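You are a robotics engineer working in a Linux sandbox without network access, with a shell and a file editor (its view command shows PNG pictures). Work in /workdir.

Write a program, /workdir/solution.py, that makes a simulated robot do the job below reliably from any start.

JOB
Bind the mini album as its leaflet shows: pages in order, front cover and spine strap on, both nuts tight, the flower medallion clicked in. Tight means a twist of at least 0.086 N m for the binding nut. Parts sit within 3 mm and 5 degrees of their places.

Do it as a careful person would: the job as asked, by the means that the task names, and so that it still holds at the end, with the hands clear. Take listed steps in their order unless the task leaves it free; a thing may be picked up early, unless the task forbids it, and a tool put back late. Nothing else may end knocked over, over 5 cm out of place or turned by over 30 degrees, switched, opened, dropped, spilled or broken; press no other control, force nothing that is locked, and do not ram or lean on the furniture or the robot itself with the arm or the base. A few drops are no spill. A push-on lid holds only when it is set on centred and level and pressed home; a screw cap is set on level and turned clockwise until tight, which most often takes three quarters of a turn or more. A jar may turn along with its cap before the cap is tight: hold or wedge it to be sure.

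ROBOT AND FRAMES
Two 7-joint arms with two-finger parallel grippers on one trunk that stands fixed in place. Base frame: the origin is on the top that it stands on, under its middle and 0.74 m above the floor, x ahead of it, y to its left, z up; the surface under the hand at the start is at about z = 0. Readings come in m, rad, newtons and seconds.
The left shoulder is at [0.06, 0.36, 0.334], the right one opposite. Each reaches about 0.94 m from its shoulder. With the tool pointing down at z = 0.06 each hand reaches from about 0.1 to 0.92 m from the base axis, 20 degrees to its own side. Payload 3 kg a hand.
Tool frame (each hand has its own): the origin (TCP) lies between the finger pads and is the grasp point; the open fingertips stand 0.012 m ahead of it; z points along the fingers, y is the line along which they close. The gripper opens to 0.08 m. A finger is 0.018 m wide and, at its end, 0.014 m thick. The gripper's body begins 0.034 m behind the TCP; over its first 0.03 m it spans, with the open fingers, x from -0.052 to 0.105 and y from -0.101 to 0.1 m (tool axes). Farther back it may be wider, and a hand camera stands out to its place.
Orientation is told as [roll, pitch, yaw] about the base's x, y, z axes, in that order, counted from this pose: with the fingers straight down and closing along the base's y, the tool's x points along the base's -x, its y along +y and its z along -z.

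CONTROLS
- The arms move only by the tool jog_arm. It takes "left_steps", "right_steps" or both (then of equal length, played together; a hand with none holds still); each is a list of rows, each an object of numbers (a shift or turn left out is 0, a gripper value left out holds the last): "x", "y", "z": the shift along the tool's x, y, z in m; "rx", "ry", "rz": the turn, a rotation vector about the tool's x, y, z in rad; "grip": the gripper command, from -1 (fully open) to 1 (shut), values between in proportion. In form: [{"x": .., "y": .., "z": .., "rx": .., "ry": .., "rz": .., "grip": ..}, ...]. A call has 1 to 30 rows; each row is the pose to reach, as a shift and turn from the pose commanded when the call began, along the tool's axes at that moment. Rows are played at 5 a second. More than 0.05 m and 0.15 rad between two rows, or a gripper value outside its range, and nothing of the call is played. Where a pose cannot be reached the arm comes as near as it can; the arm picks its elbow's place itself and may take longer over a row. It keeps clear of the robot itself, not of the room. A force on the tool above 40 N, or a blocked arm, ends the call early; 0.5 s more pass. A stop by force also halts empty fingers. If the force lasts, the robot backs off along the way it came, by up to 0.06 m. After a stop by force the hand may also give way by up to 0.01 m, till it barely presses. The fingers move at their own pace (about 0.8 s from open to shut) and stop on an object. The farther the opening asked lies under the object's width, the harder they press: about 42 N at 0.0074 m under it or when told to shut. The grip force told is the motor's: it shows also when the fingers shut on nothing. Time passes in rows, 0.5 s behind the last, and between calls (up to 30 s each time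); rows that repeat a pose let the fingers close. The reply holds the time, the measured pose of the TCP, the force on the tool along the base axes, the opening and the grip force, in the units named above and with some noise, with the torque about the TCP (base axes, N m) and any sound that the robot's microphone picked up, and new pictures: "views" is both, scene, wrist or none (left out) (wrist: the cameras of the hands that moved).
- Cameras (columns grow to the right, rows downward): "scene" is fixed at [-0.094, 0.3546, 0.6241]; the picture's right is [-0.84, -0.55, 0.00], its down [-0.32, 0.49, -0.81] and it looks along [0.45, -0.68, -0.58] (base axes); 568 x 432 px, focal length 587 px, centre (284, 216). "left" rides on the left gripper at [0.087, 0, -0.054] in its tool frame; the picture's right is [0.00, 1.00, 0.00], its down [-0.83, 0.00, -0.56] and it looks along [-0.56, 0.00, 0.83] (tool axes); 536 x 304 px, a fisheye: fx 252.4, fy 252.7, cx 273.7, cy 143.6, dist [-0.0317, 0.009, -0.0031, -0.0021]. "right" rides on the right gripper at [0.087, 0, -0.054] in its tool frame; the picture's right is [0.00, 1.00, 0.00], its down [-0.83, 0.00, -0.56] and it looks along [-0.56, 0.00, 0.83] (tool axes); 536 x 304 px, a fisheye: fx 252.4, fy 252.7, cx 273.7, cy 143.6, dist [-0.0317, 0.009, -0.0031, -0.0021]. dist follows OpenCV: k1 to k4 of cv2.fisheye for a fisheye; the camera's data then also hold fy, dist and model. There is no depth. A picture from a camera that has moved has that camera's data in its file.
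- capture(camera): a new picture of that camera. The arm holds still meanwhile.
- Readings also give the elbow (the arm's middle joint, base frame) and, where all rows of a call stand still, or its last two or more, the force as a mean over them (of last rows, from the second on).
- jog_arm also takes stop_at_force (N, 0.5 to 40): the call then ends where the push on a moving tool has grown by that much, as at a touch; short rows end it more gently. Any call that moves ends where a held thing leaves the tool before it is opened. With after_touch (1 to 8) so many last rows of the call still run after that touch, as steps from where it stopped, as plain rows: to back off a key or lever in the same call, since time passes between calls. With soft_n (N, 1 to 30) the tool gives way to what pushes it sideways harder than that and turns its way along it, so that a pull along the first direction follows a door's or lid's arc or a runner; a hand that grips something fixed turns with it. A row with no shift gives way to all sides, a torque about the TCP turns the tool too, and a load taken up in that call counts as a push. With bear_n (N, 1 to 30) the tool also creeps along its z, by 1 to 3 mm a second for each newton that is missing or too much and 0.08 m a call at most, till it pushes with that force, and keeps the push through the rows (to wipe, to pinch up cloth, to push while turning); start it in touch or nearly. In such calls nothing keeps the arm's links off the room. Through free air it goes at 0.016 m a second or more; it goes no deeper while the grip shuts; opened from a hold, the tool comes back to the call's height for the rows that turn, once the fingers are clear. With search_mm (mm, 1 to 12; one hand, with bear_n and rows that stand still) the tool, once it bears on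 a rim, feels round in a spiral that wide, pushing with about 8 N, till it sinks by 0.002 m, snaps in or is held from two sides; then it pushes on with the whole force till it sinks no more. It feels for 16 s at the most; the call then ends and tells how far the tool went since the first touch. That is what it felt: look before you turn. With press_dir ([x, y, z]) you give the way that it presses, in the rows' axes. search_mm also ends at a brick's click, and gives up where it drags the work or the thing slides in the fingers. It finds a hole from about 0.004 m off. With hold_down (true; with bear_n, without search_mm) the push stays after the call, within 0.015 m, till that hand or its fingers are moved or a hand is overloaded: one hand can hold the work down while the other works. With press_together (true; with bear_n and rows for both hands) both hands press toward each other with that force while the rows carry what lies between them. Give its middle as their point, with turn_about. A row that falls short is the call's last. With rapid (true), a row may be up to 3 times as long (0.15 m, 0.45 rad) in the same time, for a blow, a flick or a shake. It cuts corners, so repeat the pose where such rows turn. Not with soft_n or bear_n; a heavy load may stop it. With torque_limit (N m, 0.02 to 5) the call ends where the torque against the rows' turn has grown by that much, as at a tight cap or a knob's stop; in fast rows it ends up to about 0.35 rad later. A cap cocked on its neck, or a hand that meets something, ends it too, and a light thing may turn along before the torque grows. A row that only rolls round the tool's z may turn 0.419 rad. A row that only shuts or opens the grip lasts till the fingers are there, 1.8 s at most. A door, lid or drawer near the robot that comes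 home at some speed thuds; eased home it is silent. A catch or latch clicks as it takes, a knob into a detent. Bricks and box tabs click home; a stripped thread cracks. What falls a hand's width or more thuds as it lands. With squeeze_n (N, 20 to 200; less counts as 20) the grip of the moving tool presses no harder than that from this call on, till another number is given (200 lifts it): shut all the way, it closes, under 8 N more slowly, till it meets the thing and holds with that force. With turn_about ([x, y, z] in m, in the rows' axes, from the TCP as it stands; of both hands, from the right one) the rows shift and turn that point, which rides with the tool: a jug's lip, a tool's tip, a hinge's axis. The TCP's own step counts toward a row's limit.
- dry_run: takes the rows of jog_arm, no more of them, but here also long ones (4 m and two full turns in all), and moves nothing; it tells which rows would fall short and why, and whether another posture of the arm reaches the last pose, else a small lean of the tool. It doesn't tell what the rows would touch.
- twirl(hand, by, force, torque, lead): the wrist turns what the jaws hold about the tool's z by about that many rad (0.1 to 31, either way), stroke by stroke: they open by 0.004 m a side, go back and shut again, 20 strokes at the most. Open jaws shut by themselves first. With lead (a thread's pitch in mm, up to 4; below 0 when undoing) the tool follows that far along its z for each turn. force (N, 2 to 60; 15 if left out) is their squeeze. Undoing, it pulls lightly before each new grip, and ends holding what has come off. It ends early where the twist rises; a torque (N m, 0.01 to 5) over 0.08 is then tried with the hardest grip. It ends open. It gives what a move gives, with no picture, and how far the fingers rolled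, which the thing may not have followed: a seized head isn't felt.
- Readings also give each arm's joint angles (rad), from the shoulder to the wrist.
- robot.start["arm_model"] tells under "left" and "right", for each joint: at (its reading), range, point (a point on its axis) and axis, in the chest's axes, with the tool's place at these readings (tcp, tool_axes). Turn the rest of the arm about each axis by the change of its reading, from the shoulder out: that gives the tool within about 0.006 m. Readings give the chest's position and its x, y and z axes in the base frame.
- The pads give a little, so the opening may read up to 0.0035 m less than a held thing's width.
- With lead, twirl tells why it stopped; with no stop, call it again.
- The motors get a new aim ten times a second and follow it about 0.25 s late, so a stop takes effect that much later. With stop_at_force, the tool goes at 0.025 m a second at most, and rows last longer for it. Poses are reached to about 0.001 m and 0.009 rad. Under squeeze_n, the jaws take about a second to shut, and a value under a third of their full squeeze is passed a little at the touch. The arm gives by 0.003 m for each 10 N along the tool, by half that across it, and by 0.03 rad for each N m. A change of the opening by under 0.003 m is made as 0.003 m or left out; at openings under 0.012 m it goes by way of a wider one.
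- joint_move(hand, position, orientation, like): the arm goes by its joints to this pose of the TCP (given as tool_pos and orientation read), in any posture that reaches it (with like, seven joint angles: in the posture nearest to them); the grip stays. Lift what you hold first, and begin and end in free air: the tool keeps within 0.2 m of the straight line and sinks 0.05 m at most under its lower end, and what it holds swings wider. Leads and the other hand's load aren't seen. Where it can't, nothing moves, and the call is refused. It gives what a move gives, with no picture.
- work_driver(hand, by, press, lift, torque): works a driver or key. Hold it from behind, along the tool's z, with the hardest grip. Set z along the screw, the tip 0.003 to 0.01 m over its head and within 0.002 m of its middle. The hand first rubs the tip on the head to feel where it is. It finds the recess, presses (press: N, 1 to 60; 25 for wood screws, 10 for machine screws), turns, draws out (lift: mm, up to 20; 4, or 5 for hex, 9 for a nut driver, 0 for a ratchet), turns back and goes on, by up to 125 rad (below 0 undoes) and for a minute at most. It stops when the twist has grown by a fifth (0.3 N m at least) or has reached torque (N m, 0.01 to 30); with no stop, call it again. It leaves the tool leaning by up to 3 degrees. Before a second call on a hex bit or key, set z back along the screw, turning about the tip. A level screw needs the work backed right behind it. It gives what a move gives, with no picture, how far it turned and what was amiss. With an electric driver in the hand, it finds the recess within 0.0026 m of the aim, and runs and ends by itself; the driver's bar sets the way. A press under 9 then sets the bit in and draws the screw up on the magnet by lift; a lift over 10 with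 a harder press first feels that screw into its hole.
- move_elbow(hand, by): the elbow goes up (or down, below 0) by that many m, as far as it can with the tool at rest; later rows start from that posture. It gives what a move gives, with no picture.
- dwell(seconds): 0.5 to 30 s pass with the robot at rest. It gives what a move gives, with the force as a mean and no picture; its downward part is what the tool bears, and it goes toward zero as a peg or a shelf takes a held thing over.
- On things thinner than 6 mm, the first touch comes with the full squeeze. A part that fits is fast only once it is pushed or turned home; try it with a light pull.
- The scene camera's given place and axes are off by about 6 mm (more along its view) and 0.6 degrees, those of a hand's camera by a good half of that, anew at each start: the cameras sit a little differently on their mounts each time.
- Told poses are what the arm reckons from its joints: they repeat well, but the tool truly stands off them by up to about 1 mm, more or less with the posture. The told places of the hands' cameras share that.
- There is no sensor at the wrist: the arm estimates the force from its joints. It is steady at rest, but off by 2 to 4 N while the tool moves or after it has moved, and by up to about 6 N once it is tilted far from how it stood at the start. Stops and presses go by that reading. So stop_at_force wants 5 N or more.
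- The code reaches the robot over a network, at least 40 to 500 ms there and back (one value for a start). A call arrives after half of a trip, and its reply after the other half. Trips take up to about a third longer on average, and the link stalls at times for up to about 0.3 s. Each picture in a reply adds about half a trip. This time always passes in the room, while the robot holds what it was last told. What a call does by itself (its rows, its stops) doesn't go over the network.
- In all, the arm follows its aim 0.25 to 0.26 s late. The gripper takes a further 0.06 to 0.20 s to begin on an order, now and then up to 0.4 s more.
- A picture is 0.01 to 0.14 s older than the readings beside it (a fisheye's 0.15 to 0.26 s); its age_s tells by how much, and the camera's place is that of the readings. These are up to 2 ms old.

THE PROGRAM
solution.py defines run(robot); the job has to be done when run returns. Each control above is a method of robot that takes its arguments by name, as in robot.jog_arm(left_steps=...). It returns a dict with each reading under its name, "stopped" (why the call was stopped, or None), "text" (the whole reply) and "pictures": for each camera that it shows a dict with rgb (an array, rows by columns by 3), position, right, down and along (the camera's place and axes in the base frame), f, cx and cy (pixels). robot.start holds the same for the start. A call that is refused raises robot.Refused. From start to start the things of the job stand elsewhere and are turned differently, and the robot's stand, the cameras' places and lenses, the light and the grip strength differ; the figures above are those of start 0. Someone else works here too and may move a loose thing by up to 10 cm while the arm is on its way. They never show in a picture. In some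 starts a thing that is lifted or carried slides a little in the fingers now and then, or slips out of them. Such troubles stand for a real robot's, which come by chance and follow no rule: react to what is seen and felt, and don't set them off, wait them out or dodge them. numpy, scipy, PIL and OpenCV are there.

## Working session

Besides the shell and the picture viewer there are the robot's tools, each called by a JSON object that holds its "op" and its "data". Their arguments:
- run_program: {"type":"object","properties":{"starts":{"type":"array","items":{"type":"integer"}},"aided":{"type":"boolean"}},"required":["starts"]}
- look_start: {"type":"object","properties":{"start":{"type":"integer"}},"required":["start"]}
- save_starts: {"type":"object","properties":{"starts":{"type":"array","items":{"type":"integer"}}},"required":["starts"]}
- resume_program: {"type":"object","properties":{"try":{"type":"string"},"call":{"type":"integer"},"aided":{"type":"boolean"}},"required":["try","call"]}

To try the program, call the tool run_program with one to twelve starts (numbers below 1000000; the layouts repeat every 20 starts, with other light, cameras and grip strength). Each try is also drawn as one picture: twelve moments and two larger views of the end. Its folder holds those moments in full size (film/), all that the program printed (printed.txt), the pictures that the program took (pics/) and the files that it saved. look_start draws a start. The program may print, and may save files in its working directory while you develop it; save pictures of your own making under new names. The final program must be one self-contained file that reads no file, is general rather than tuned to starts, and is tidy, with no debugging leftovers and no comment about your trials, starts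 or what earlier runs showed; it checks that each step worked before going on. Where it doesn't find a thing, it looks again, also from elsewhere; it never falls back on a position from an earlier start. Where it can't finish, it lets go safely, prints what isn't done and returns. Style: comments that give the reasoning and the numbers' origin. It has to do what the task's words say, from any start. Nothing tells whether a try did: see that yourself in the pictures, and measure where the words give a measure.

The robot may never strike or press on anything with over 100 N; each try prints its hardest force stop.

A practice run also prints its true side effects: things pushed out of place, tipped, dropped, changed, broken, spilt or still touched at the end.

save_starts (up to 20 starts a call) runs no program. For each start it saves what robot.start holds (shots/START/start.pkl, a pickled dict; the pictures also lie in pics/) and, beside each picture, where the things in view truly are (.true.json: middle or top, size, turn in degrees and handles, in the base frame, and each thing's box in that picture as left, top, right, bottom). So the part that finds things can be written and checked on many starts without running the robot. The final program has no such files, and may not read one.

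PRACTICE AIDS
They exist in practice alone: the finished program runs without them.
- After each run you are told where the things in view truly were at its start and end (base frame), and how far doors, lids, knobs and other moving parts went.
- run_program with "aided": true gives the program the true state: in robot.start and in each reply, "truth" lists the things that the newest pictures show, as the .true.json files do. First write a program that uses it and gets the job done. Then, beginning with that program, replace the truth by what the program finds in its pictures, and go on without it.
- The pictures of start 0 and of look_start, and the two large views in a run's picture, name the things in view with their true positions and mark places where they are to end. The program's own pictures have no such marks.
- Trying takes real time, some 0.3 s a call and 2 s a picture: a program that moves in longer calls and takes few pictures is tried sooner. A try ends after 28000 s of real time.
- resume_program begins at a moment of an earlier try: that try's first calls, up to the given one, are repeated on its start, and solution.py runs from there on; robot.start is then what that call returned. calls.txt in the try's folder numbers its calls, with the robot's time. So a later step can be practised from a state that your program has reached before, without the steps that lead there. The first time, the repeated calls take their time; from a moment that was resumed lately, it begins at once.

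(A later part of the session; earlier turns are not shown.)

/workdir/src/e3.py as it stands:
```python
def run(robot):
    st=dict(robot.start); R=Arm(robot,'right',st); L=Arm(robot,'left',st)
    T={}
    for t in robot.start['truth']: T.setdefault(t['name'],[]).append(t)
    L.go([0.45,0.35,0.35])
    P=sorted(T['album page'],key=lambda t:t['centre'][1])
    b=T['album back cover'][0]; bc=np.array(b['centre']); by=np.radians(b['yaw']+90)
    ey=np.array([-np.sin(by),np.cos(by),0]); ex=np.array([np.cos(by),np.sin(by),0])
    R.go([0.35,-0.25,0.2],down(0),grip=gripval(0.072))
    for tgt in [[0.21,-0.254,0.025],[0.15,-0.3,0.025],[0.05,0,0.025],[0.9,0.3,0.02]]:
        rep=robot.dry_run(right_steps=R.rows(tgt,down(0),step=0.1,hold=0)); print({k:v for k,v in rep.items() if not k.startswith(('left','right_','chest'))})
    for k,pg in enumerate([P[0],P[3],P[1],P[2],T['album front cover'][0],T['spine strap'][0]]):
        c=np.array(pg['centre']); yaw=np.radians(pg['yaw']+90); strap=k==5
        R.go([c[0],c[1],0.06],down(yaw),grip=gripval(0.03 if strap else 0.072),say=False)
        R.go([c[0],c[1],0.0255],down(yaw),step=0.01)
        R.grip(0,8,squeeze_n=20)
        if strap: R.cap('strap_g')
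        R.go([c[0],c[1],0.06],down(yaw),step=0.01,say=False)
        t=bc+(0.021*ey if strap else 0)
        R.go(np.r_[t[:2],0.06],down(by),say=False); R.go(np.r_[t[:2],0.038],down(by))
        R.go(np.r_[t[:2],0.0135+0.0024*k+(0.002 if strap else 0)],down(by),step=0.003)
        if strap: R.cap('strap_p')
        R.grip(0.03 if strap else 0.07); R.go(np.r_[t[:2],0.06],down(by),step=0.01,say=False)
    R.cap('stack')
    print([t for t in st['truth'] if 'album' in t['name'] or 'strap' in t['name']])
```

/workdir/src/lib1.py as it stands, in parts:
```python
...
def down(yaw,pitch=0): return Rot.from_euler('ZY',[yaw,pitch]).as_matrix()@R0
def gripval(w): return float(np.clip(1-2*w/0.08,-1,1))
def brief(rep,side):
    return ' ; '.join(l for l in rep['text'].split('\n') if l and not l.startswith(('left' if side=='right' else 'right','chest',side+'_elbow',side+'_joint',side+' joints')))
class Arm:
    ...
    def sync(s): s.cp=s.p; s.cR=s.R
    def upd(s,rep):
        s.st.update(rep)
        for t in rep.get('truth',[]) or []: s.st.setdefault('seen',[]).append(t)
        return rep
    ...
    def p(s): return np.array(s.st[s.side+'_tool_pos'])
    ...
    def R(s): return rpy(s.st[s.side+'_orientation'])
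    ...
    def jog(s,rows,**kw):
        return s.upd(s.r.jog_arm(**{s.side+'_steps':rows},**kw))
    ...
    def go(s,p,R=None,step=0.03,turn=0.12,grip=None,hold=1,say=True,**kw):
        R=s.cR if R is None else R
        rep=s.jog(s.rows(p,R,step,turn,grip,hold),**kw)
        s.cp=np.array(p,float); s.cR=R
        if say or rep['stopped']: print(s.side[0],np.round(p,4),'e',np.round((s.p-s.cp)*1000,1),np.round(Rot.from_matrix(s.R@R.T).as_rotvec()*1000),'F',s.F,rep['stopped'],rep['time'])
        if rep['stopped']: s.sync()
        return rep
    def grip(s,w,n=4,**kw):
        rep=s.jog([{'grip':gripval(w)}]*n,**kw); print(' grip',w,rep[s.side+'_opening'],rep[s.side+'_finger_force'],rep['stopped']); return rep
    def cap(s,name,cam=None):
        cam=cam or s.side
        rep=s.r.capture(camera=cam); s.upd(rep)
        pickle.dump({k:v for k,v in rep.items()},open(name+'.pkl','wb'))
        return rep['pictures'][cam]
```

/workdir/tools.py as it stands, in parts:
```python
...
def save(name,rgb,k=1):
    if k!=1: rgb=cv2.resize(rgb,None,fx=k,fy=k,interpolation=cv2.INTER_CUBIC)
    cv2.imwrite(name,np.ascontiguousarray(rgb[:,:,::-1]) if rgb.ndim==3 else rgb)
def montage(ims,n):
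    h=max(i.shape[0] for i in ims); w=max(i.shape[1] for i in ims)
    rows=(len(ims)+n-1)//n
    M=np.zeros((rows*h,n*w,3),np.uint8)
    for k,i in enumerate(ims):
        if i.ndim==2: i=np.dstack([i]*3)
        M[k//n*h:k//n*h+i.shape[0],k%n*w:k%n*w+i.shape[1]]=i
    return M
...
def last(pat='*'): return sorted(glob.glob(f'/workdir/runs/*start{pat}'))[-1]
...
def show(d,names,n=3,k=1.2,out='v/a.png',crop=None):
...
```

{"op": "run_program", "data": {"starts": [18], "aided": true}}

```text
start 18: the program ran to its end; ended at 122 s after 63 calls; force stops 0; side effects: none; picture: runs/006_start18/film.png
truly, at the start (base frame, m): album back cover middle [0.232, -0.115, 0.012], turned -82.0 degrees; album page middle [0.357, -0.249, 0.017], turned -91.0 degrees; album page middle [0.366, 0.103, 0.017], turned -91.0 degrees; album page middle [0.359, -0.161, 0.017], turned -91.0 degrees; album page middle [0.363, 0.015, 0.017], turned -91.0 degrees; album front cover middle [0.361, -0.073, 0.018], turned -91.0 degrees; spine strap middle [0.182, 0.072, 0.021], turned -73.0 degrees; binding nut middle [0.203, -0.205, 0.014], turned 97.0 degrees; binding nut middle [0.21, -0.254, 0.014], turned 97.0 degrees; flower medallion middle [0.197, 0.025, 0.02], turned -73.0 degrees; album leaflet middle [0.546, -0.056, 0.133], turned -90.0 degrees; brush glue middle [0.395, 0.22, 0.068], turned -90.0 degrees; navy card back middle [0.402, 0.29, 0.019], turned -90.0 degrees; inked core middle [0.33, 0.22, 0.02], turned -90.0 degrees; right layer board middle [0.325, 0.255, 0.022], turned -90.0 degrees; page board middle [0.361, -0.073, 0.008], turned -91.0 degrees
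truly, at the end (base frame, m): album back cover middle [0.226, -0.081, 0.012], turned -83.0 degrees; album page middle [0.227, -0.08, 0.004], turned -83.0 degrees; album page middle [0.226, -0.082, 0.007], turned -83.0 degrees; album page middle [0.228, -0.092, 0.009], turned -83.0 degrees; album page middle [0.229, -0.095, 0.011], turned -83.0 degrees; album front cover middle [0.23, -0.101, 0.014], turned -83.0 degrees; spine strap middle [0.228, -0.087, 0.02], turned -82.0 degrees; binding nut middle [0.203, -0.205, 0.014], turned 97.0 degrees; binding nut middle [0.21, -0.254, 0.014], turned 97.0 degrees; flower medallion middle [0.196, 0.025, 0.02], turned -73.0 degrees; page board middle [0.361, -0.073, 0.008], turned -91.0 degrees; nut board middle [0.206, -0.229, 0.004], turned -83.0 degrees; trim board middle [0.189, 0.048, 0.008], turned -73.0 degrees; brush glue middle [0.395, 0.22, 0.068], turned -90.0 degrees; album leaflet middle [0.546, -0.056, 0.133], turned -90.0 degrees; charm leaflet middle [0.584, 0.46, 0.133], turned -90.0 degrees
] e [ 0.2 -0.4  1.3] [3. 0. 0.] F [ 0.4 -1.8  5.3] None 42.3
 grip 0.07 0.0701 0.0 None
r [ 0.359  -0.161   0.0255] e [ 0.5  0.3 -0.3] [0. 2. 0.] F [ 0.4 -0.1  1.9] None 50.3
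 grip 0 0.0571 19.0 None
r [ 0.232 -0.115  0.038] e [ 0.4  0.3 -0.2] [-2. -2. -2.] F [ 0.6 -0.4  0.9] None 58.5
r [ 0.232  -0.115   0.0183] e [1.  0.8 1.5] [ 3.  0. -6.] F [ 0.  -2.   6.3] None 61.5
 grip 0.07 0.0699 0.1 None
r [0.363  0.015  0.0255] e [ 0.2  0.  -0.2] [-3.  0. -2.] F [ 0.6 -2.7  0.3] None 69.5
 grip 0 0.0571 18.5 None
r [ 0.232 -0.115  0.038] e [ 0.5 -0.4  0. ] [-2. -0. -2.] F [ 0.1 -1.1  2.4] None 78.2
r [ 0.232  -0.115   0.0207] e [0.6 0.2 1.4] [ 2. -2. -2.] F [-0.2  1.4  3.8] None 80.4
 grip 0.07 0.0701 0.1 None
r [ 0.361  -0.073   0.0255] e [ 0.2 -0.5 -0.1] [ 2. -2.  1.] F [ 0.  -1.9  0.7] None 88.2
 grip 0 0.0571 18.8 None
r [ 0.232 -0.115  0.038] e [ 0.5 -0.3 -1. ] [-3. -2. -2.] F [ 1.3 -0.8  0.7] None 96.6
r [ 0.232  -0.115   0.0231] e [ 0.4 -0.1  1.2] [ 4. -1. -1.] F [ 0.8 -3.1  7.1] None 98.6
 grip 0.07 0.0701 0.0 None
r [0.182  0.072  0.0255] e [ 0.3 -0.3 -0.8] [-5. -1. -2.] F [-1.4 -0.8  2.3] None 106.8
 grip 0 0.0122 17.7 None
r [ 0.2291 -0.0942  0.038 ] e [ 0.5  0.1 -0.6] [-5. -3.  0.] F [ 0.  -0.1  0.4] None 115.8
r [ 0.2291 -0.0942  0.0275] e [ 0.3 -0.3  0.1] [-4. -3.  0.] F [-0.4 -0.3  0.7] None 117.5
 grip 0.03 0.03 0.4 None
[{'name': 'album back cover', 'centre': [0.226, -0.081, 0.012], 'size': [0.058, 0.1, 0.024], 'yaw': -83.0, 'tilt': 0, 'foot_top_z': [0.0, 0.024]}, {'name': 'album page', 'centre': [0.227, -0.08, 0.004], 'size': [0.058, 0.1, 0.002], 'yaw': -83.0, 'tilt': 0, 'foot_top_z': [0.003, 0.005]}, {'name': 'album page', 'centre': [0.226, -0.082, 0.007], 'size': [0.058, 0.1, 0.002], 'yaw': -83.0, 'tilt': 0, 'foot_top_z': [0.005, 0.008]}, {'name': 'album page', 'centre': [0.228, -0.092, 0.009], 'size': [0.058, 0.1, 0.002], 'yaw': -83.0, 'tilt': 0, 'foot_top_z': [0.008, 0.01]}, {'name': 'album page', 'centre': [0.229, -0.095, 0.011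], 'size': [0.058, 0.1, 0.002], 'yaw': -83.0, 'tilt': 0, 'foot_top_z': [0.01, 0.013]}, {'name': 'album front cover', 'centre': [0.23, -0.101, 0.014], 'size': [0.058, 0.1, 0.003], 'yaw': -83.0, 'tilt': 0, 'foot_top_z': [0.013, 0.016]}, {'name': 'spine strap', 'centre': [0.228, -0.087, 0.02], 'size': [0.013, 0.09, 0.009], 'yaw': -82.0, 'tilt': 0, 'foot_top_z': [0.016, 0.025]}, {'name': 'album leaflet', 'centre': [0.546, -0.056, 0.133], 'size': [0.42, 0.193, 0.265], 'yaw': -90.0, 'tilt': 0, 'foot_top_z': [0.0, 0.265]}]
```

```bash
cd /workdir; d=$(ls -d runs/*start18 | tail -1); echo $d; head -c 3500 $d/printed.txt; tail -3 $d/calls.txt; python3 -c "
from tools import *
show(last(),['strap_g','strap_p','stack'],3,1.6,crop=(0,304,90,450))"
```

```text
runs/006_start18
l [0.45 0.35 0.35] e [-0.6  0.2 -0.1] [0. 0. 0.] F [0.2 1.5 2.5] None 2.7
r [ 0.35 -0.25  0.2 ] e [-0.5 -0.2 -0.7] [0. 0. 0.] F [ 0.4 -0.5 -0.3] None 5.3
{'stopped': None, 'text': 'right hand would fall short: row 2, 3 (row 2: joint 4 at its end (1 is at the shoulder); short by 0.061 m and 0.0 rad; no clear posture reaches the last pose from here; it does with the tool turned by [-0.262, 0.0, 0.0] rad about the base axes)', 'right hand would fall short': 'row 2, 3 (row 2: joint 4 at its end (1 is at the shoulder); short by 0.061 m and 0.0 rad; no clear posture reaches the last pose from here; it does with the tool turned by [-0.262, 0.0, 0.0] rad about the base axes)', 'truth': [{'name': 'album back cover', 'centre': [0.232, -0.115, 0.012], 'size': [0.058, 0.1, 0.024], 'yaw': -82.0, 'tilt': 0, 'foot_top_z': [0.0, 0.024]}, {'name': 'album page', 'centre': [0.357, -0.249, 0.017], 'size': [0.058, 0.1, 0.002], 'yaw': -91.0, 'tilt': 0, 'foot_top_z': [0.016, 0.019]}, {'name': 'album page', 'centre': [0.366, 0.103,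 0.017], 'size': [0.058, 0.1, 0.002], 'yaw': -91.0, 'tilt': 0, 'foot_top_z': [0.016, 0.019]}, {'name': 'album page', 'centre': [0.359, -0.161, 0.017], 'size': [0.058, 0.1, 0.002], 'yaw': -91.0, 'tilt': 0, 'foot_top_z': [0.016, 0.019]}, {'name': 'album page', 'centre': [0.363, 0.015, 0.017], 'size': [0.058, 0.1, 0.002], 'yaw': -91.0, 'tilt': 0, 'foot_top_z': [0.016, 0.019]}, {'name': 'album front cover', 'centre': [0.361, -0.073, 0.018], 'size': [0.058, 0.1, 0.003], 'yaw': -91.0, 'tilt': 0, 'foot_top_z': [0.016, 0.019]}, {'name': 'spine strap', 'centre': [0.182, 0.072, 0.021], 'size': [0.013, 0.09, 0.009], 'yaw': -73.0, 'tilt': 0, 'foot_top_z': [0.016, 0.025]}, {'name': 'binding nut', 'centre': [0.203, -0.205, 0.014], 'size': [0.016, 0.016, 0.012], 'yaw': 97.0, 'tilt': 0, 'foot_top_z': [0.008, 0.02]}, {'name': 'binding nut', 'centre': [0.21, -0.254, 0.014], 'size': [0.016, 0.016, 0.012], 'yaw': 97.0, 'tilt': 0, 'foot_top_z': [0.008, 0.02]}, {'name': 'flower medallion', 'centre': [0.197, 0.025, 0.02], 'size': [0.026, 0.026, 0.013], 'yaw': -73.0, 'tilt': 0, 'foot_top_z': [0.013, 0.027]}, {'name': 'nut board', 'centre': [0.206, -0.229, 0.004], 'size': [0.1, 0.07, 0.008], 'yaw': -83.0, 'tilt': 0, 'foot_top_z': [0.0, 0.008]}, {'name': 'page board', 'centre': [0.361, -0.073, 0.008], 'size': [0.44, 0.1, 0.016], 'yaw': -91.0, 'tilt': 0, 'foot_top_z': [0.0, 0.016]}, {'name': 'album leaflet', 'centre': [0.546, -0.056, 0.133], 'size': [0.42, 0.193, 0.265], 'yaw': -90.0, 'tilt': 0, 'foot_top_z': [0.0, 0.265]}, {'name': 'brush glue', 'centre': [0.395, 0.22, 0.068], 'size': [0.016, 0.016, 0.108], 'yaw': -90.0, 'tilt': 0, 'foot_top_z': [0.014, 0.122]}, {'name': 'charm leaflet', 'centre': [0.584, 0.46, 0.133], 'size': [0.42, 0.193, 0.265], 'yaw': -90.0, 'tilt': 0, 'foot_top_z': [0.0, 0.265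]}, {'name': 'navy card back', 'centre': [0.402, 0.29, 0.019], 'size': [0.038, 0.038, 0.001], 'yaw': -90.0, 'tilt': 0, 'foot_top_z': [0.018, 0.019]}], 'pictures': {}}
{'stopped': None, 'text': 'right hand would fall short: row 1, 2, 3 (row 1: joint 4 at its end (1 is at the shoulder); short by 0.023 m and 0.0 rad; no clear posture reaches the last pose from here)', 'right hand would fall short': 'row 1, 2, 3 (row 1: joint 4 at its end (1 is at the shoulder); short by 0.023 m and 0.0 rad; no clear posture reaches the last pose from here)', 'truth': [{'name': 'album back cover', 'centre': [0.232, -0.115, 0.012], 'size': [0.058, 0.1, 0.024], 'yaw': -82.0, 'tilt': 0, 'f61 119.8 s jog_arm
62 121.6 s jog_arm
63 121.9 s capture
```

View /workdir/v/a.png

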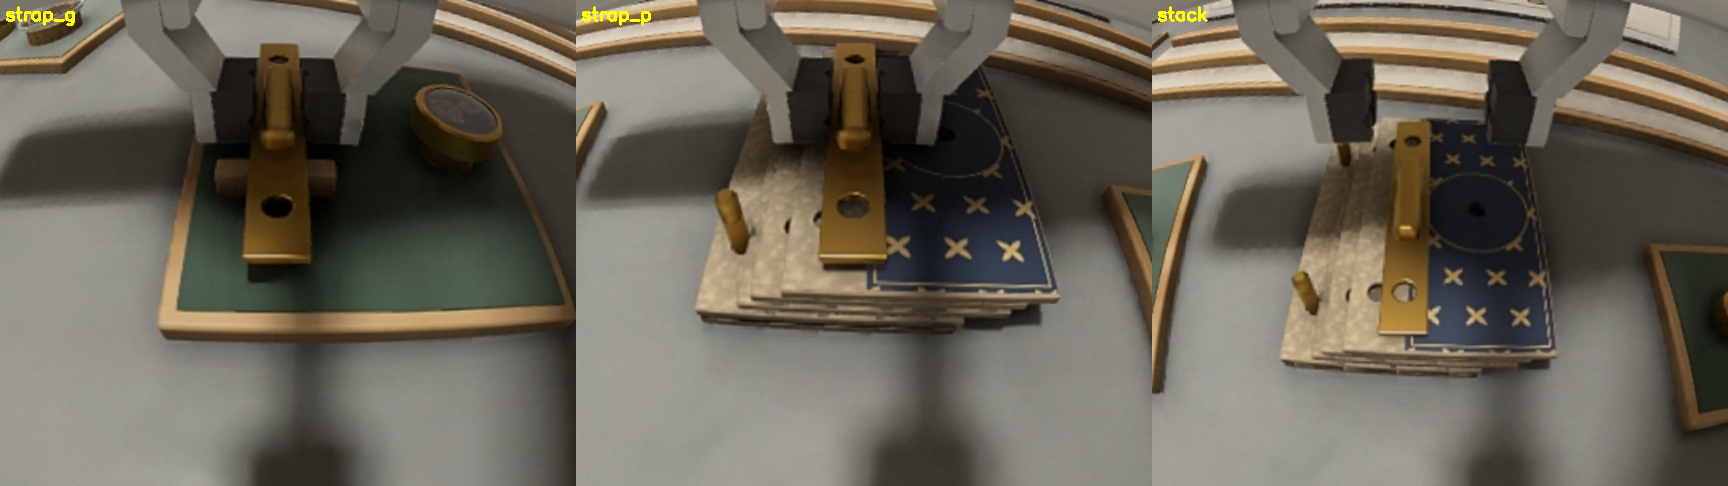

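```bash
cd /workdir; d=$(ls -d runs/*start18 | tail -1); grep -v '^{\|^\[' $d/printed.txt | head -14;  grep '^{' $d/printed.txt | cut -c1-330 | tail -2; python3 -c "
from tools import *
fs=sorted(glob.glob(last()+'/film/*'))
print([f.split('/')[-1] for f in fs], cv2.imread(fs[0]).shape)
save('v/a.png',montage([cv2.imread(f)[:,:,::-1] for f in fs[1:7]],3))"
```

```text
l [0.45 0.35 0.35] e [-0.6  0.2 -0.1] [0. 0. 0.] F [0.2 1.5 2.5] None 2.7
r [ 0.35 -0.25  0.2 ] e [-0.5 -0.2 -0.7] [0. 0. 0.] F [ 0.4 -0.5 -0.3] None 5.3
r [ 0.357  -0.249   0.0255] e [ 0.  -0.2 -0.2] [-2.  3. -1.] F [ 0.4 -1.4 -0.3] None 10.3
 grip 0 0.0571 18.8 None
r [ 0.232 -0.115  0.038] e [0.3 0.  0. ] [-2. -3. -6.] F [-0.4 -0.1  2.2] None 18.9
r [ 0.232  -0.115   0.0135] e [ 0.7 -0.1  1.4] [-2. -3. -4.] F [ 0.1 -3.4  7.3] None 21.8
 grip 0.07 0.0701 0.2 None
r [0.366  0.103  0.0255] e [ 0.  -0.3 -0.3] [ 2. -0. -4.] F [ 1.3 -1.4 -0.2] None 30.6
 grip 0 0.0571 19.3 None
r [ 0.232 -0.115  0.038] e [ 0.4 -0.3 -0.1] [ 0.  0. -1.] F [-0.6 -0.1 -0.2] None 39.6
r [ 0.232  -0.115   0.0159] e [ 0.2 -0.4  1.3] [3. 0. 0.] F [ 0.4 -1.8  5.3] None 42.3
 grip 0.07 0.0701 0.0 None
r [ 0.359  -0.161   0.0255] e [ 0.5  0.3 -0.3] [0. 2. 0.] F [ 0.4 -0.1  1.9] None 50.3
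 grip 0 0.0571 19.0 None
{'stopped': None, 'text': "right hand would fall short: row 4, 5 (row 4: the arm would meet the robot's body; short by 0.041 m and 0.0 rad; no clear posture reaches the last pose from here)", 'right hand would fall short': "row 4, 5 (row 4: the arm would meet the robot's body; short by 0.041 m and 0.0 rad; no clear posture reach
{'stopped': None, 'text': 'right hand would fall short: row 6, 7, 8 (row 6: the arm is stretched; short by 0.072 m and 0.0 rad; no clear posture reaches the last pose from here)', 'right hand would fall short': 'row 6, 7, 8 (row 6: the arm is stretched; short by 0.072 m and 0.0 rad; no clear posture reaches the last pose from he
['00_0s.png', '01_10s.png', '02_22s.png', '03_29s.png', '04_42s.png', '05_55s.png', '06_68s.png', '07_78s.png', '08_91s.png', '09_97s.png', '10_110s.png', '11_122s.png'] (400, 640, 3)
```

View /workdir/v/a.png

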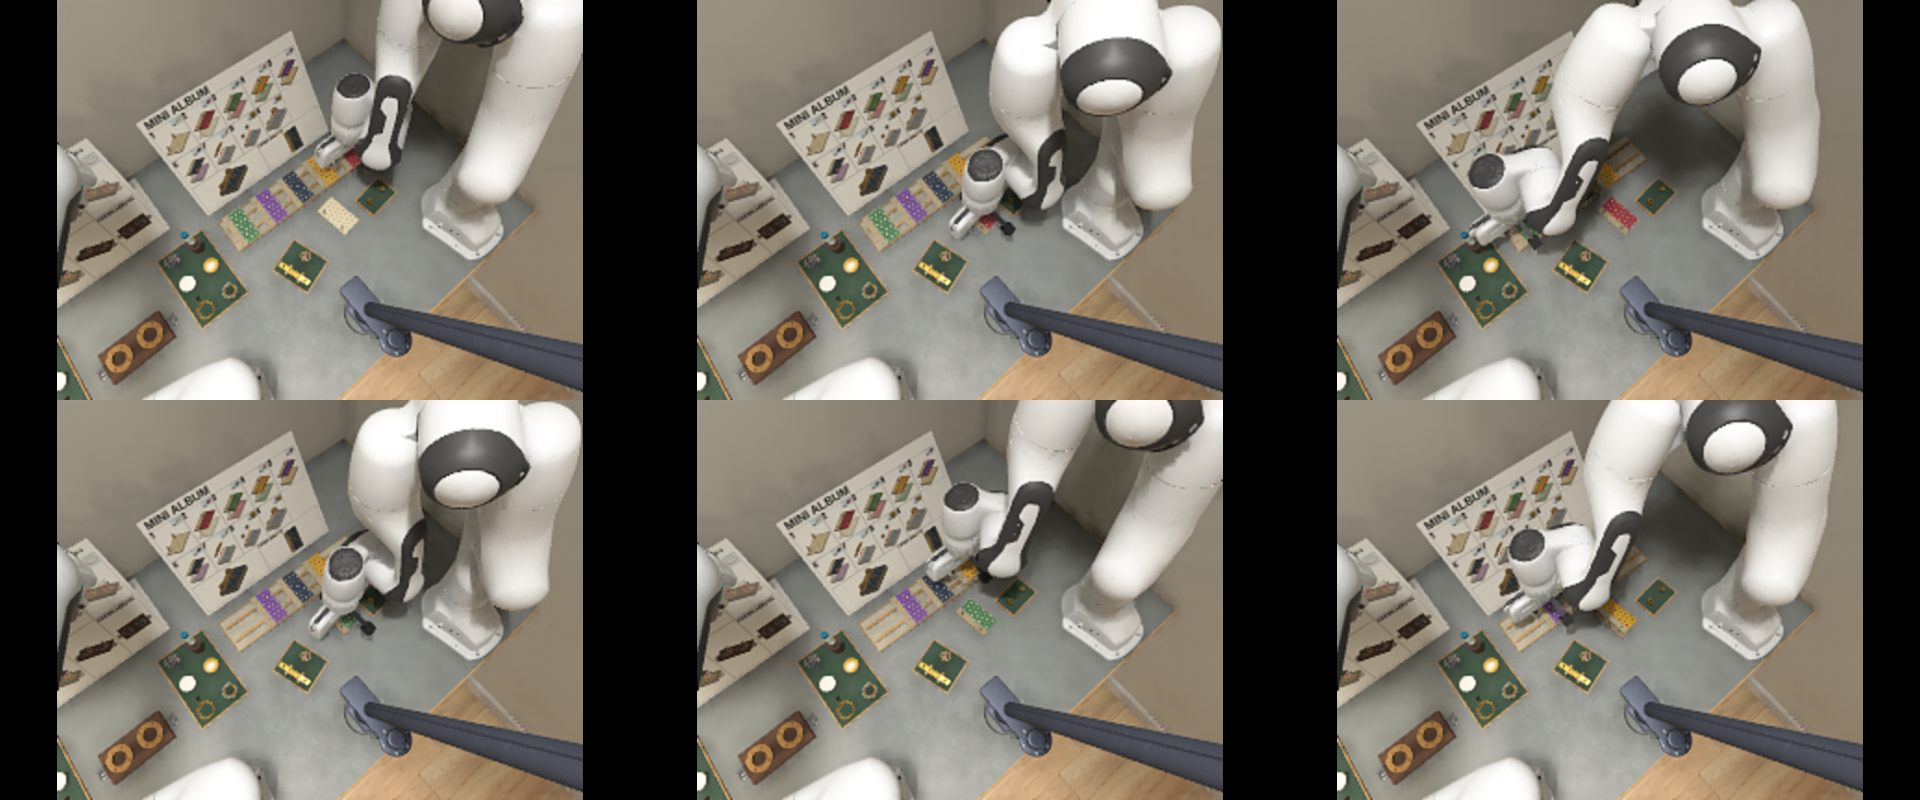

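```bash
cd /workdir; python3 - <<'E'
s=open('src/e3.py').read()
a=s.index("    for tgt in"); b=s.index("    for k,pg")
s=s[:a]+s[b:]
s=s.replace("0.0135+0.0024*k+(0.002 if strap else 0)","0.017+0.0024*k+(0.0005 if strap else 0)")
s=s[:s.index("    print([t for")]
s+='''    R.go([0.35,-0.25,0.2],down(0)); R.go([0.35,-0.5,0.25],down(0))
    L.go([0.33,0.0,0.25],down(0),grip=gripval(0.035))
    n=np.array(T['binding nut'][0]['centre']); post=bc+0.021*ey+0.032*ex
    L.go(np.r_[n[:2],0.08],down(0)); L.go(np.r_[n[:2],0.04],down(0)); L.cap('nut_pre')
    L.go(np.r_[n[:2],0.0235],down(0),step=0.005); L.grip(0,8,squeeze_n=20); L.cap('nut_g')
    L.go(np.r_[n[:2],0.06],down(0),step=0.01); L.cap('nut_l')
    L.go(np.r_[post[:2],0.06],down(0)); L.go(np.r_[post[:2],0.045],down(0)); L.cap('nut_over')
    for z in np.arange(0.041,0.036,-0.001): L.go(np.r_[post[:2],z],down(0))
    L.cap('nut_on')
'''
open('src/e3.py','w').write(s)
E
cat src/lib1.py src/e3.py > solution.py
```

```text
(no output)
```

{"op": "run_program", "data": {"starts": [18], "aided": true}}

```text
start 18: the program ran to its end; ended at 152 s after 80 calls; force stops 1, the hardest at 53 N; side effects: album nut is still touched; picture: runs/007_start18/film.png
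truly, at the start (base frame, m): album back cover middle [0.232, -0.115, 0.012], turned -82.0 degrees; album page middle [0.357, -0.249, 0.017], turned -91.0 degrees; album page middle [0.366, 0.103, 0.017], turned -91.0 degrees; album page middle [0.359, -0.161, 0.017], turned -91.0 degrees; album page middle [0.363, 0.015, 0.017], turned -91.0 degrees; album front cover middle [0.361, -0.073, 0.018], turned -91.0 degrees; spine strap middle [0.182, 0.072, 0.021], turned -73.0 degrees; binding nut middle [0.203, -0.205, 0.014], turned 97.0 degrees; binding nut middle [0.21, -0.254, 0.014], turned 97.0 degrees; flower medallion middle [0.197, 0.025, 0.02], turned -73.0 degrees; album leaflet middle [0.546, -0.056, 0.133], turned -90.0 degrees; brush glue middle [0.395, 0.22, 0.068], turned -90.0 degrees; navy card back middle [0.402, 0.29, 0.019], turned -90.0 degrees; inked core middle [0.33, 0.22, 0.02], turned -90.0 degrees; right layer board middle [0.325, 0.255, 0.022], turned -90.0 degrees; page board middle [0.361, -0.073, 0.008], turned -91.0 degrees
truly, at the end (base frame, m): album back cover middle [0.232, -0.115, 0.012], turned -82.0 degrees; album page middle [0.233, -0.116, 0.004], turned -82.0 degrees; album page middle [0.232, -0.116, 0.007], turned -82.0 degrees; album page middle [0.233, -0.116, 0.009], turned -83.0 degrees; album page middle [0.233, -0.116, 0.011], turned -82.0 degrees; album front cover middle [0.233, -0.116, 0.014], turned -83.0 degrees; spine strap middle [0.23, -0.095, 0.02], turned -82.0 degrees; binding nut middle [0.261, -0.09, 0.028], turned 98.0 degrees; binding nut middle [0.21, -0.254, 0.014], turned 97.0 degrees; flower medallion middle [0.197, 0.025, 0.02], turned -73.0 degrees; page board middle [0.361, -0.073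, 0.008], turned -91.0 degrees; nut board middle [0.206, -0.229, 0.004], turned -83.0 degrees; trim board middle [0.189, 0.048, 0.008], turned -73.0 degrees; album leaflet middle [0.546, -0.056, 0.133], turned -90.0 degrees; inked core middle [0.33, 0.22, 0.02], turned -90.0 degrees; brush glue middle [0.395, 0.22, 0.068], turned -90.0 degrees
1.9 14.6] None 58.4
 grip 0.07 0.0701 0.1 None
r [0.363  0.015  0.0255] e [ 0.6  0.1 -0.6] [-3.  3. -2.] F [-0.1 -0.2  1.7] None 67.1
 grip 0 0.0571 18.2 None
r [ 0.232 -0.115  0.038] e [ 0.4  0.  -0.7] [ 0.  0. -4.] F [-1.  -1.6  1.3] None 75.8
r [ 0.232  -0.115   0.0242] e [0.8 0.1 2.3] [ 5. -0. -4.] F [ 1.  -2.8  9.3] None 77.8
 grip 0.07 0.0701 0.0 None
r [ 0.361  -0.073   0.0255] e [ 0.3 -0.5 -0.4] [ 3. -2.  3.] F [ 1.8 -0.7  1.4] None 85.6
 grip 0 0.0571 19.4 None
r [ 0.232 -0.115  0.038] e [ 0.3  0.2 -1. ] [-0.  3.  0.] F [ 0.  -2.3  0. ] None 93.9
r [ 0.232  -0.115   0.0266] e [0.4 0.1 0.1] [2. 2. 0.] F [ 0.2 -1.7  4.6] None 95.7
 grip 0.07 0.0701 0.1 None
r [0.182  0.072  0.0255] e [ 0.7  0.1 -0.7] [-5. -1. -2.] F [-0.5 -0.4  1.3] None 103.6
 grip 0 0.0122 18.0 None
r [ 0.2291 -0.0942  0.038 ] e [ 0.2 -0.2 -0.3] [ 2. -3.  1.] F [-0.1 -2.7  1.1] None 112.5
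r [ 0.2291 -0.0942  0.0295] e [ 0.1 -0.3 -0.1] [ 2. -3.  1.] F [ 0.8 -1.2  0.9] None 114.1
 grip 0.03 0.03 0.1 None
r [ 0.35 -0.25  0.2 ] e [ 0.2 -0.5 -0.2] [ 2. -4. -2.] F [-1.9 -0.9 -1.6] None 121.9
r [ 0.35 -0.5   0.25] e [ -0.5  59.2 -11.9] [ 7. -5.  6.] F [-0.1 -0.8  0.8] stopped in row 9 (right hand): the force on the tool passed its limit at 53 N (the readings are from after the stop); the commanded pose is now the measured one 124.3
l [0.33 0.   0.25] e [-0.4 -0.8  0.2] [-2. -0.  2.] F [0.4 0.8 1.4] None 128.0
l [ 0.203 -0.205  0.08 ] e [-0.3 -0.7 -0.3] [-2.  1.  0.] F [1.5 0.5 1.6] None 131.0
l [ 0.203 -0.205  0.04 ] e [-0.6 -0.5  0. ] [-2.  1.  0.] F [ 0.9 -0.7  0.9] None 132.4
l [ 0.203  -0.205   0.0235] e [ 0.  -0.2 -0.1] [-2.  1.  2.] F [ 0.7 -0.3  2.2] None 134.7
 grip 0 0.0151 20.1 None
l [ 0.203 -0.205  0.06 ] e [ 0.   0.  -0.4] [-2.  1.  2.] F [1.  1.5 0.2] None 140.2
l [ 0.2608 -0.0898  0.06  ] e [-0.3 -0.1  0.2] [-2. -0.  2.] F [-0.6  0.1  1.7] None 142.6
l [ 0.2608 -0.0898  0.045 ] e [ 0.1 -0.4 -0.4] [-2.  1.  0.] F [ 0.3 -1.1  0.6] None 143.8
l [ 0.2608 -0.0898  0.041 ] e [-0.3 -0.4 -0.4] [-2.  1.  2.] F [ 0.5 -1.   0.6] None 145.5
l [ 0.2608 -0.0898  0.04  ] e [-0.1 -0.4  0.2] [-2.  1.  2.] F [ 0.7 -0.8  0.9] None 146.7
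l [ 0.2608 -0.0898  0.039 ] e [ 0.  -0.5 -0.4] [-2. -0.  2.] F [ 0.8 -1.   0.2] None 147.9
l [ 0.2608 -0.0898  0.038 ] e [ 0.1 -0.6  0.1] [-2.  1.  2.] F [ 1.1 -0.8  1.4] None 149.1
l [ 0.2608 -0.0898  0.037 ] e [ 0.2 -0.7  1.1] [-2.  1.  0.] F [ 0.8 -0.1  3.9] None 150.3
l [ 0.2608 -0.0898  0.036 ] e [ 0.3 -0.6  2.2] [-2.  0.  0.] F [0.5 0.6 6.4] None 151.5
```

```bash
cd /workdir; d=$(ls -d runs/*start18 | tail -1); echo $d; tail -12 $d/calls.txt | tr '\n' ';'; python3 -c "
from tools import *
show(last(),['stack','nut_pre','nut_g','nut_l','nut_over','nut_on'],3,2,crop=(0,220,130,410))"
```

```text
runs/007_start18
69 140.2 s jog_arm;70 140.4 s capture;71 142.6 s jog_arm;72 143.8 s jog_arm;73 144.1 s capture;74 145.5 s jog_arm;75 146.7 s jog_arm;76 147.9 s jog_arm;77 149.1 s jog_arm;78 150.3 s jog_arm;79 151.5 s jog_arm;80 151.8 s capture;
```

View /workdir/v/a.png

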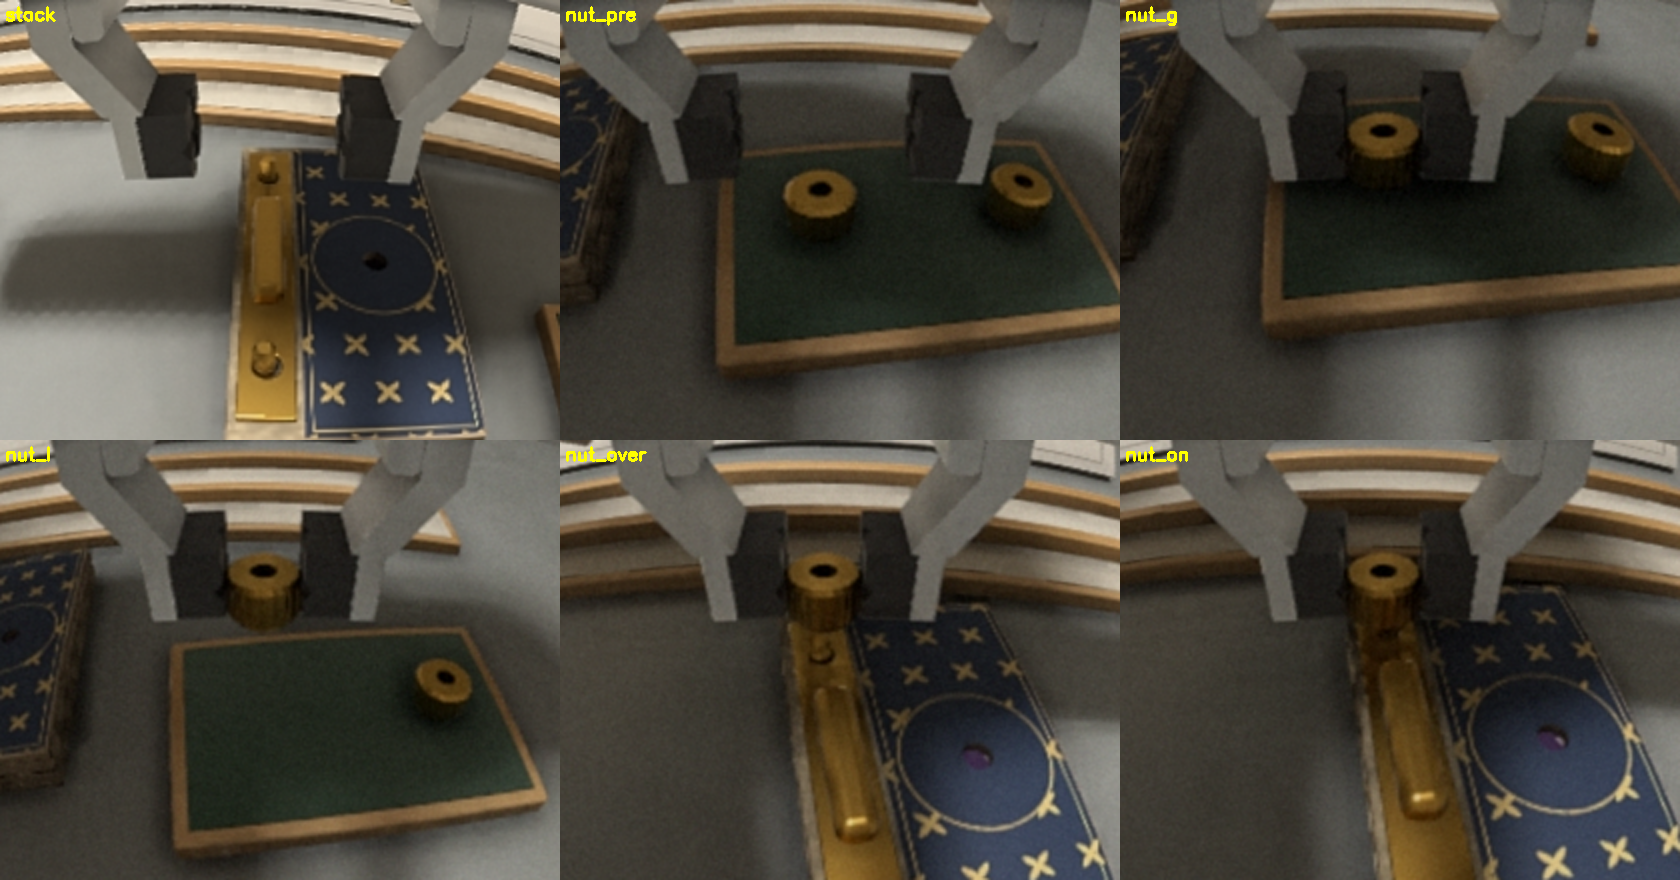

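```bash
cd /workdir; d=runs/007_start18; grep -n 'F \[' $d/printed.txt | head -12; cp $d/film/09* v/b.png; ls $d/film | tr '\n' ' '; cat > src/e4.py <<'E'
def run(robot):
    st=dict(robot.start); R=Arm(robot,'right',st); L=Arm(robot,'left',st)
    def tr(): print('   ',[(t['name'][-5:],t['centre'],t['yaw'],t['tilt']) for t in st['truth'] if t['name'] in('binding nut','album back cover')])
    L.go(L.p+[0,0,0.0003])
    for i in range(5):
        rep=L.upd(robot.twirl(hand='left',by=6.28,force=15,torque=0.12,lead=0.8)); print(brief(rep,'left'))
        L.cap(f't{i}'); tr()
E
cat src/lib1.py src/e4.py > solution.py
```

```text
1:l [0.45 0.35 0.35] e [-0.6  0.2 -0.1] [0. 0. 0.] F [0.2 1.5 2.5] None 2.7
2:r [ 0.35 -0.25  0.2 ] e [-0.5 -0.2 -0.7] [0. 0. 0.] F [ 0.4 -0.5 -0.3] None 5.3
3:r [ 0.357  -0.249   0.0255] e [ 0.5 -0.2 -0.1] [-2. -4. -1.] F [ 0.2 -1.  -0.6] None 9.1
5:r [ 0.232 -0.115  0.038] e [ 0.5  0.  -0.9] [-4.  1.  1.] F [0.4 0.5 1. ] None 17.8
6:r [ 0.232 -0.115  0.017] e [ 0.6 -0.1 -0.4] [-4. -1. -1.] F [1.8 0.8 0.7] None 20.2
8:r [0.366  0.103  0.0255] e [ 0.8 -0.1 -0.2] [ 2. -2.  0.] F [ 0.  -1.4  0.9] None 28.8
10:r [ 0.232 -0.115  0.038] e [ 0.2 -0.1 -0.7] [ 2.  3. -4.] F [ 0.6  0.  -0.9] None 37.8
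11:r [ 0.232  -0.115   0.0194] e [0.6 0.2 0. ] [ 2.  2. -4.] F [ 0.   0.5 -0.2] None 40.2
13:r [ 0.359  -0.161   0.0255] e [ 0.  -0.1 -0.5] [-2. -2.  0.] F [-1.6 -0.2  0.9] None 47.9
15:r [ 0.232 -0.115  0.038] e [ 0.6  0.2 -0.2] [ 2. -2. -2.] F [-0.1 -0.4 -1.5] None 56.2
16:r [ 0.232  -0.115   0.0218] e [0.8 0.2 4.1] [14. -2. -2.] F [ 0.8 -1.9 14.6] None 58.4
18:r [0.363  0.015  0.0255] e [ 0.6  0.1 -0.6] [-3.  3. -2.] F [-0.1 -0.2  1.7] None 67.1
00_0s.png 01_12s.png 02_24s.png 03_38s.png 04_51s.png 05_63s.png 06_82s.png 07_94s.png 08_107s.png 09_119s.png 10_138s.png 11_152s.png 
```

{"op": "resume_program", "data": {"try": "007_start18", "call": 80, "aided": true}}

```text
start 18: the program ran to its end; ended at 266 s after 11 calls; force stops 3, the hardest at 53 N; side effects: none; picture: runs/008_start18/film.png
truly, at the start (base frame, m): album back cover middle [0.232, -0.115, 0.012], turned -82.0 degrees; album page middle [0.357, -0.249, 0.017], turned -91.0 degrees; album page middle [0.366, 0.103, 0.017], turned -91.0 degrees; album page middle [0.359, -0.161, 0.017], turned -91.0 degrees; album page middle [0.363, 0.015, 0.017], turned -91.0 degrees; album front cover middle [0.361, -0.073, 0.018], turned -91.0 degrees; spine strap middle [0.182, 0.072, 0.021], turned -73.0 degrees; binding nut middle [0.203, -0.205, 0.014], turned 97.0 degrees; binding nut middle [0.21, -0.254, 0.014], turned 97.0 degrees; flower medallion middle [0.197, 0.025, 0.02], turned -73.0 degrees; album leaflet middle [0.546, -0.056, 0.133], turned -90.0 degrees; brush glue middle [0.395, 0.22, 0.068], turned -90.0 degrees; navy card back middle [0.402, 0.29, 0.019], turned -90.0 degrees; inked core middle [0.33, 0.22, 0.02], turned -90.0 degrees; right layer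 board middle [0.325, 0.255, 0.022], turned -90.0 degrees; page board middle [0.361, -0.073, 0.008], turned -91.0 degrees
truly, at the end (base frame, m): album back cover middle [0.225, -0.116, 0.012], turned -98.0 degrees; album page middle [0.226, -0.116, 0.004], turned -98.0 degrees; album page middle [0.225, -0.116, 0.007], turned -98.0 degrees; album page middle [0.226, -0.116, 0.009], turned -98.0 degrees; album page middle [0.225, -0.116, 0.012], turned -99.0 degrees; album front cover middle [0.225, -0.116, 0.014], turned -99.0 degrees; spine strap middle [0.229, -0.095, 0.02], turned -99.0 degrees; binding nut middle [0.26, -0.1, 0.026], turned 4.0 degrees; binding nut middle [0.203, -0.259, 0.014], turned 109.0 degrees; flower medallion middle [0.197, 0.025, 0.02], turned -73.0 degrees; page board middle [0.406, -0.085, 0.008], turned -90.0 degrees; trim board middle [0.189, 0.048, 0.008], turned -73.0 degrees; nut board middle [0.195, -0.235, 0.004], turned -71.0 degrees; album leaflet middle [0.553, -0.056, 0.133], turned -90.0 degrees; glass cabochon middle [0.25, 0.22, 0.018], turned -90.0 degrees; inked core middle [0.33, 0.22, 0.02], turned -90.0 degrees
left_contact_force: [0.2, 0.0, 0.4] ; left_mean force: [0.15, 0.17, 0.41] ; left_moment: [0.08, 0.12, -0.01] ; left_opening: 0.0252 ; left_finger_force: 0.1 ; stops so far: 1, the hardest at 53 N ; fingers rolled: 6.283 ; strokes: 3
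    [('cover', [0.229, -0.112, 0.012], -90.0, 0), ('g nut', [0.261, -0.091, 0.028], 101.0, 0), ('g nut', [0.21, -0.254, 0.014], 97.0, 0)]
time: 182.2 ; left_tool_pos: [0.2609, -0.0915, 0.0377] ; left_orientation: [0.001, -0.005, 1.544] ; left_contact_force: [0.9, 1.0, 2.7] ; left_moment: [-0.08, 0.19, -0.13] ; left_opening: 0.0252 ; left_finger_force: 0.0 ; stops so far: 2, the hardest at 53 N ; stopped: the force on the tool passed its limit at 40 N (the readings are from after the stop); the commanded pose is now the measured one ; fingers rolled: 2.094 ; strokes: 2
    [('cover', [0.228, -0.106, 0.012], -99.0, 0), ('g nut', [0.262, -0.091, 0.027], -17.0, 0), ('g nut', [0.21, -0.254, 0.014], 97.0, 0)]
time: 209.7 ; left_tool_pos: [0.2606, -0.0908, 0.0374] ; left_orientation: [-0.007, -0.005, 1.543] ; left_contact_force: [-0.7, 0.0, 1.2] ; left_mean force: [-0.9, 0.06, 1.24] ; left_moment: [0.17, 0.06, 0.04] ; left_opening: 0.0252 ; left_finger_force: 0.0 ; stops so far: 2, the hardest at 53 N ; fingers rolled: 6.283 ; strokes: 3
    [('cover', [0.261, -0.054, 0.012], 147.0, 0), ('g nut', [0.261, -0.092, 0.027], -16.0, 0), ('g nut', [0.21, -0.254, 0.014], 97.0, 0)]
time: 237.9 ; left_tool_pos: [0.2612, -0.0898, 0.0369] ; left_orientation: [-0.007, -0.003, 1.548] ; left_contact_force: [0.0, 0.9, 1.7] ; left_mean force: [0.03, 0.84, 1.65] ; left_moment: [-0.06, 0.24, -0.01] ; left_opening: 0.0252 ; left_finger_force: 0.1 ; stops so far: 2, the hardest at 53 N ; fingers rolled: 6.283 ; strokes: 3
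    [('cover', [0.262, -0.054, 0.012], 148.0, 0), ('g nut', [0.263, -0.092, 0.026], -15.0, 0), ('g nut', [0.21, -0.254, 0.014], 97.0, 0)]
time: 265.3 ; left_tool_pos: [0.26, -0.0908, 0.0375] ; left_orientation: [-0.007, 0.009, 1.548] ; left_contact_force: [-0.2, 0.3, 0.5] ; left_mean force: [-0.45, 1.61, 3.61] ; left_moment: [-0.11, -0.01, 0.13] ; left_opening: 0.025 ; left_finger_force: 0.1 ; stops so far: 3, the hardest at 53 N ; stopped: the force on the tool passed its limit at 40 N (the readings are from after the stop); the commanded pose is now the measured one ; fingers rolled: 6.283 ; strokes: 3
    [('cover', [0.225, -0.116, 0.012], -98.0, 0), ('g nut', [0.26, -0.1, 0.026], 4.0, 0), ('g nut', [0.203, -0.259, 0.014], 109.0, 0)]
```

View /workdir/v/b.png

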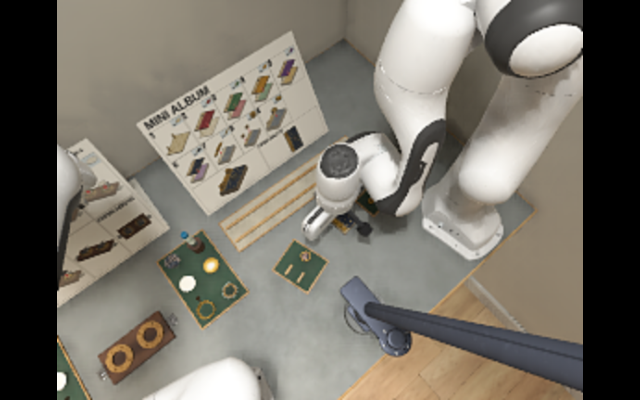

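```bash
cd /workdir; cat > src/e4.py <<'E'
def run(robot):
    st=dict(robot.start); R=Arm(robot,'right',st); L=Arm(robot,'left',st)
    def tr(): return [(t['centre'],t['yaw']) for t in st['truth'] if t['name'] in('binding nut','album back cover') and t['centre'][1]>-0.2]
    by=np.radians(8); xy=L.p[:2].copy()
    def M(): return st['left_moment'][2]
    def stroke(a0,a1,z,press,rate=0.3,sq=40,**kw):
        L.grip(0.024,3) if False else L.jog([{'grip':gripval(0.024)}]*3); L.sync()
        L.go(np.r_[xy,max(z,0.039)],say=False,hold=0)
        L.go(np.r_[xy,max(z,0.039)],down(by+a0),turn=0.15,say=False)
        if z<0.039: L.go(np.r_[xy,z],say=False)
        L.jog([{'grip':1}]*3,squeeze_n=sq); z0=L.p[2]
        n=int(np.ceil((a0-a1)/rate))
        rep=L.jog([{}]*4+[{'rz':(a0-a1)*(i+1)/n} for i in range(n)],bear_n=press,**kw); L.sync()
        print(f"z {z0:.4f}->{L.p[2]:.4f} yaw {st['left_orientation'][2]-by:.2f} F {L.F} Mz {M()} op {st['left_opening']} {rep['stopped']}",tr(),rep['time'])
    for i in range(11): stroke(1.57,-1.57,0.039,6)
    L.cap('a')
E
cat src/lib1.py src/e4.py > solution.py
```

```text
(no output)
```

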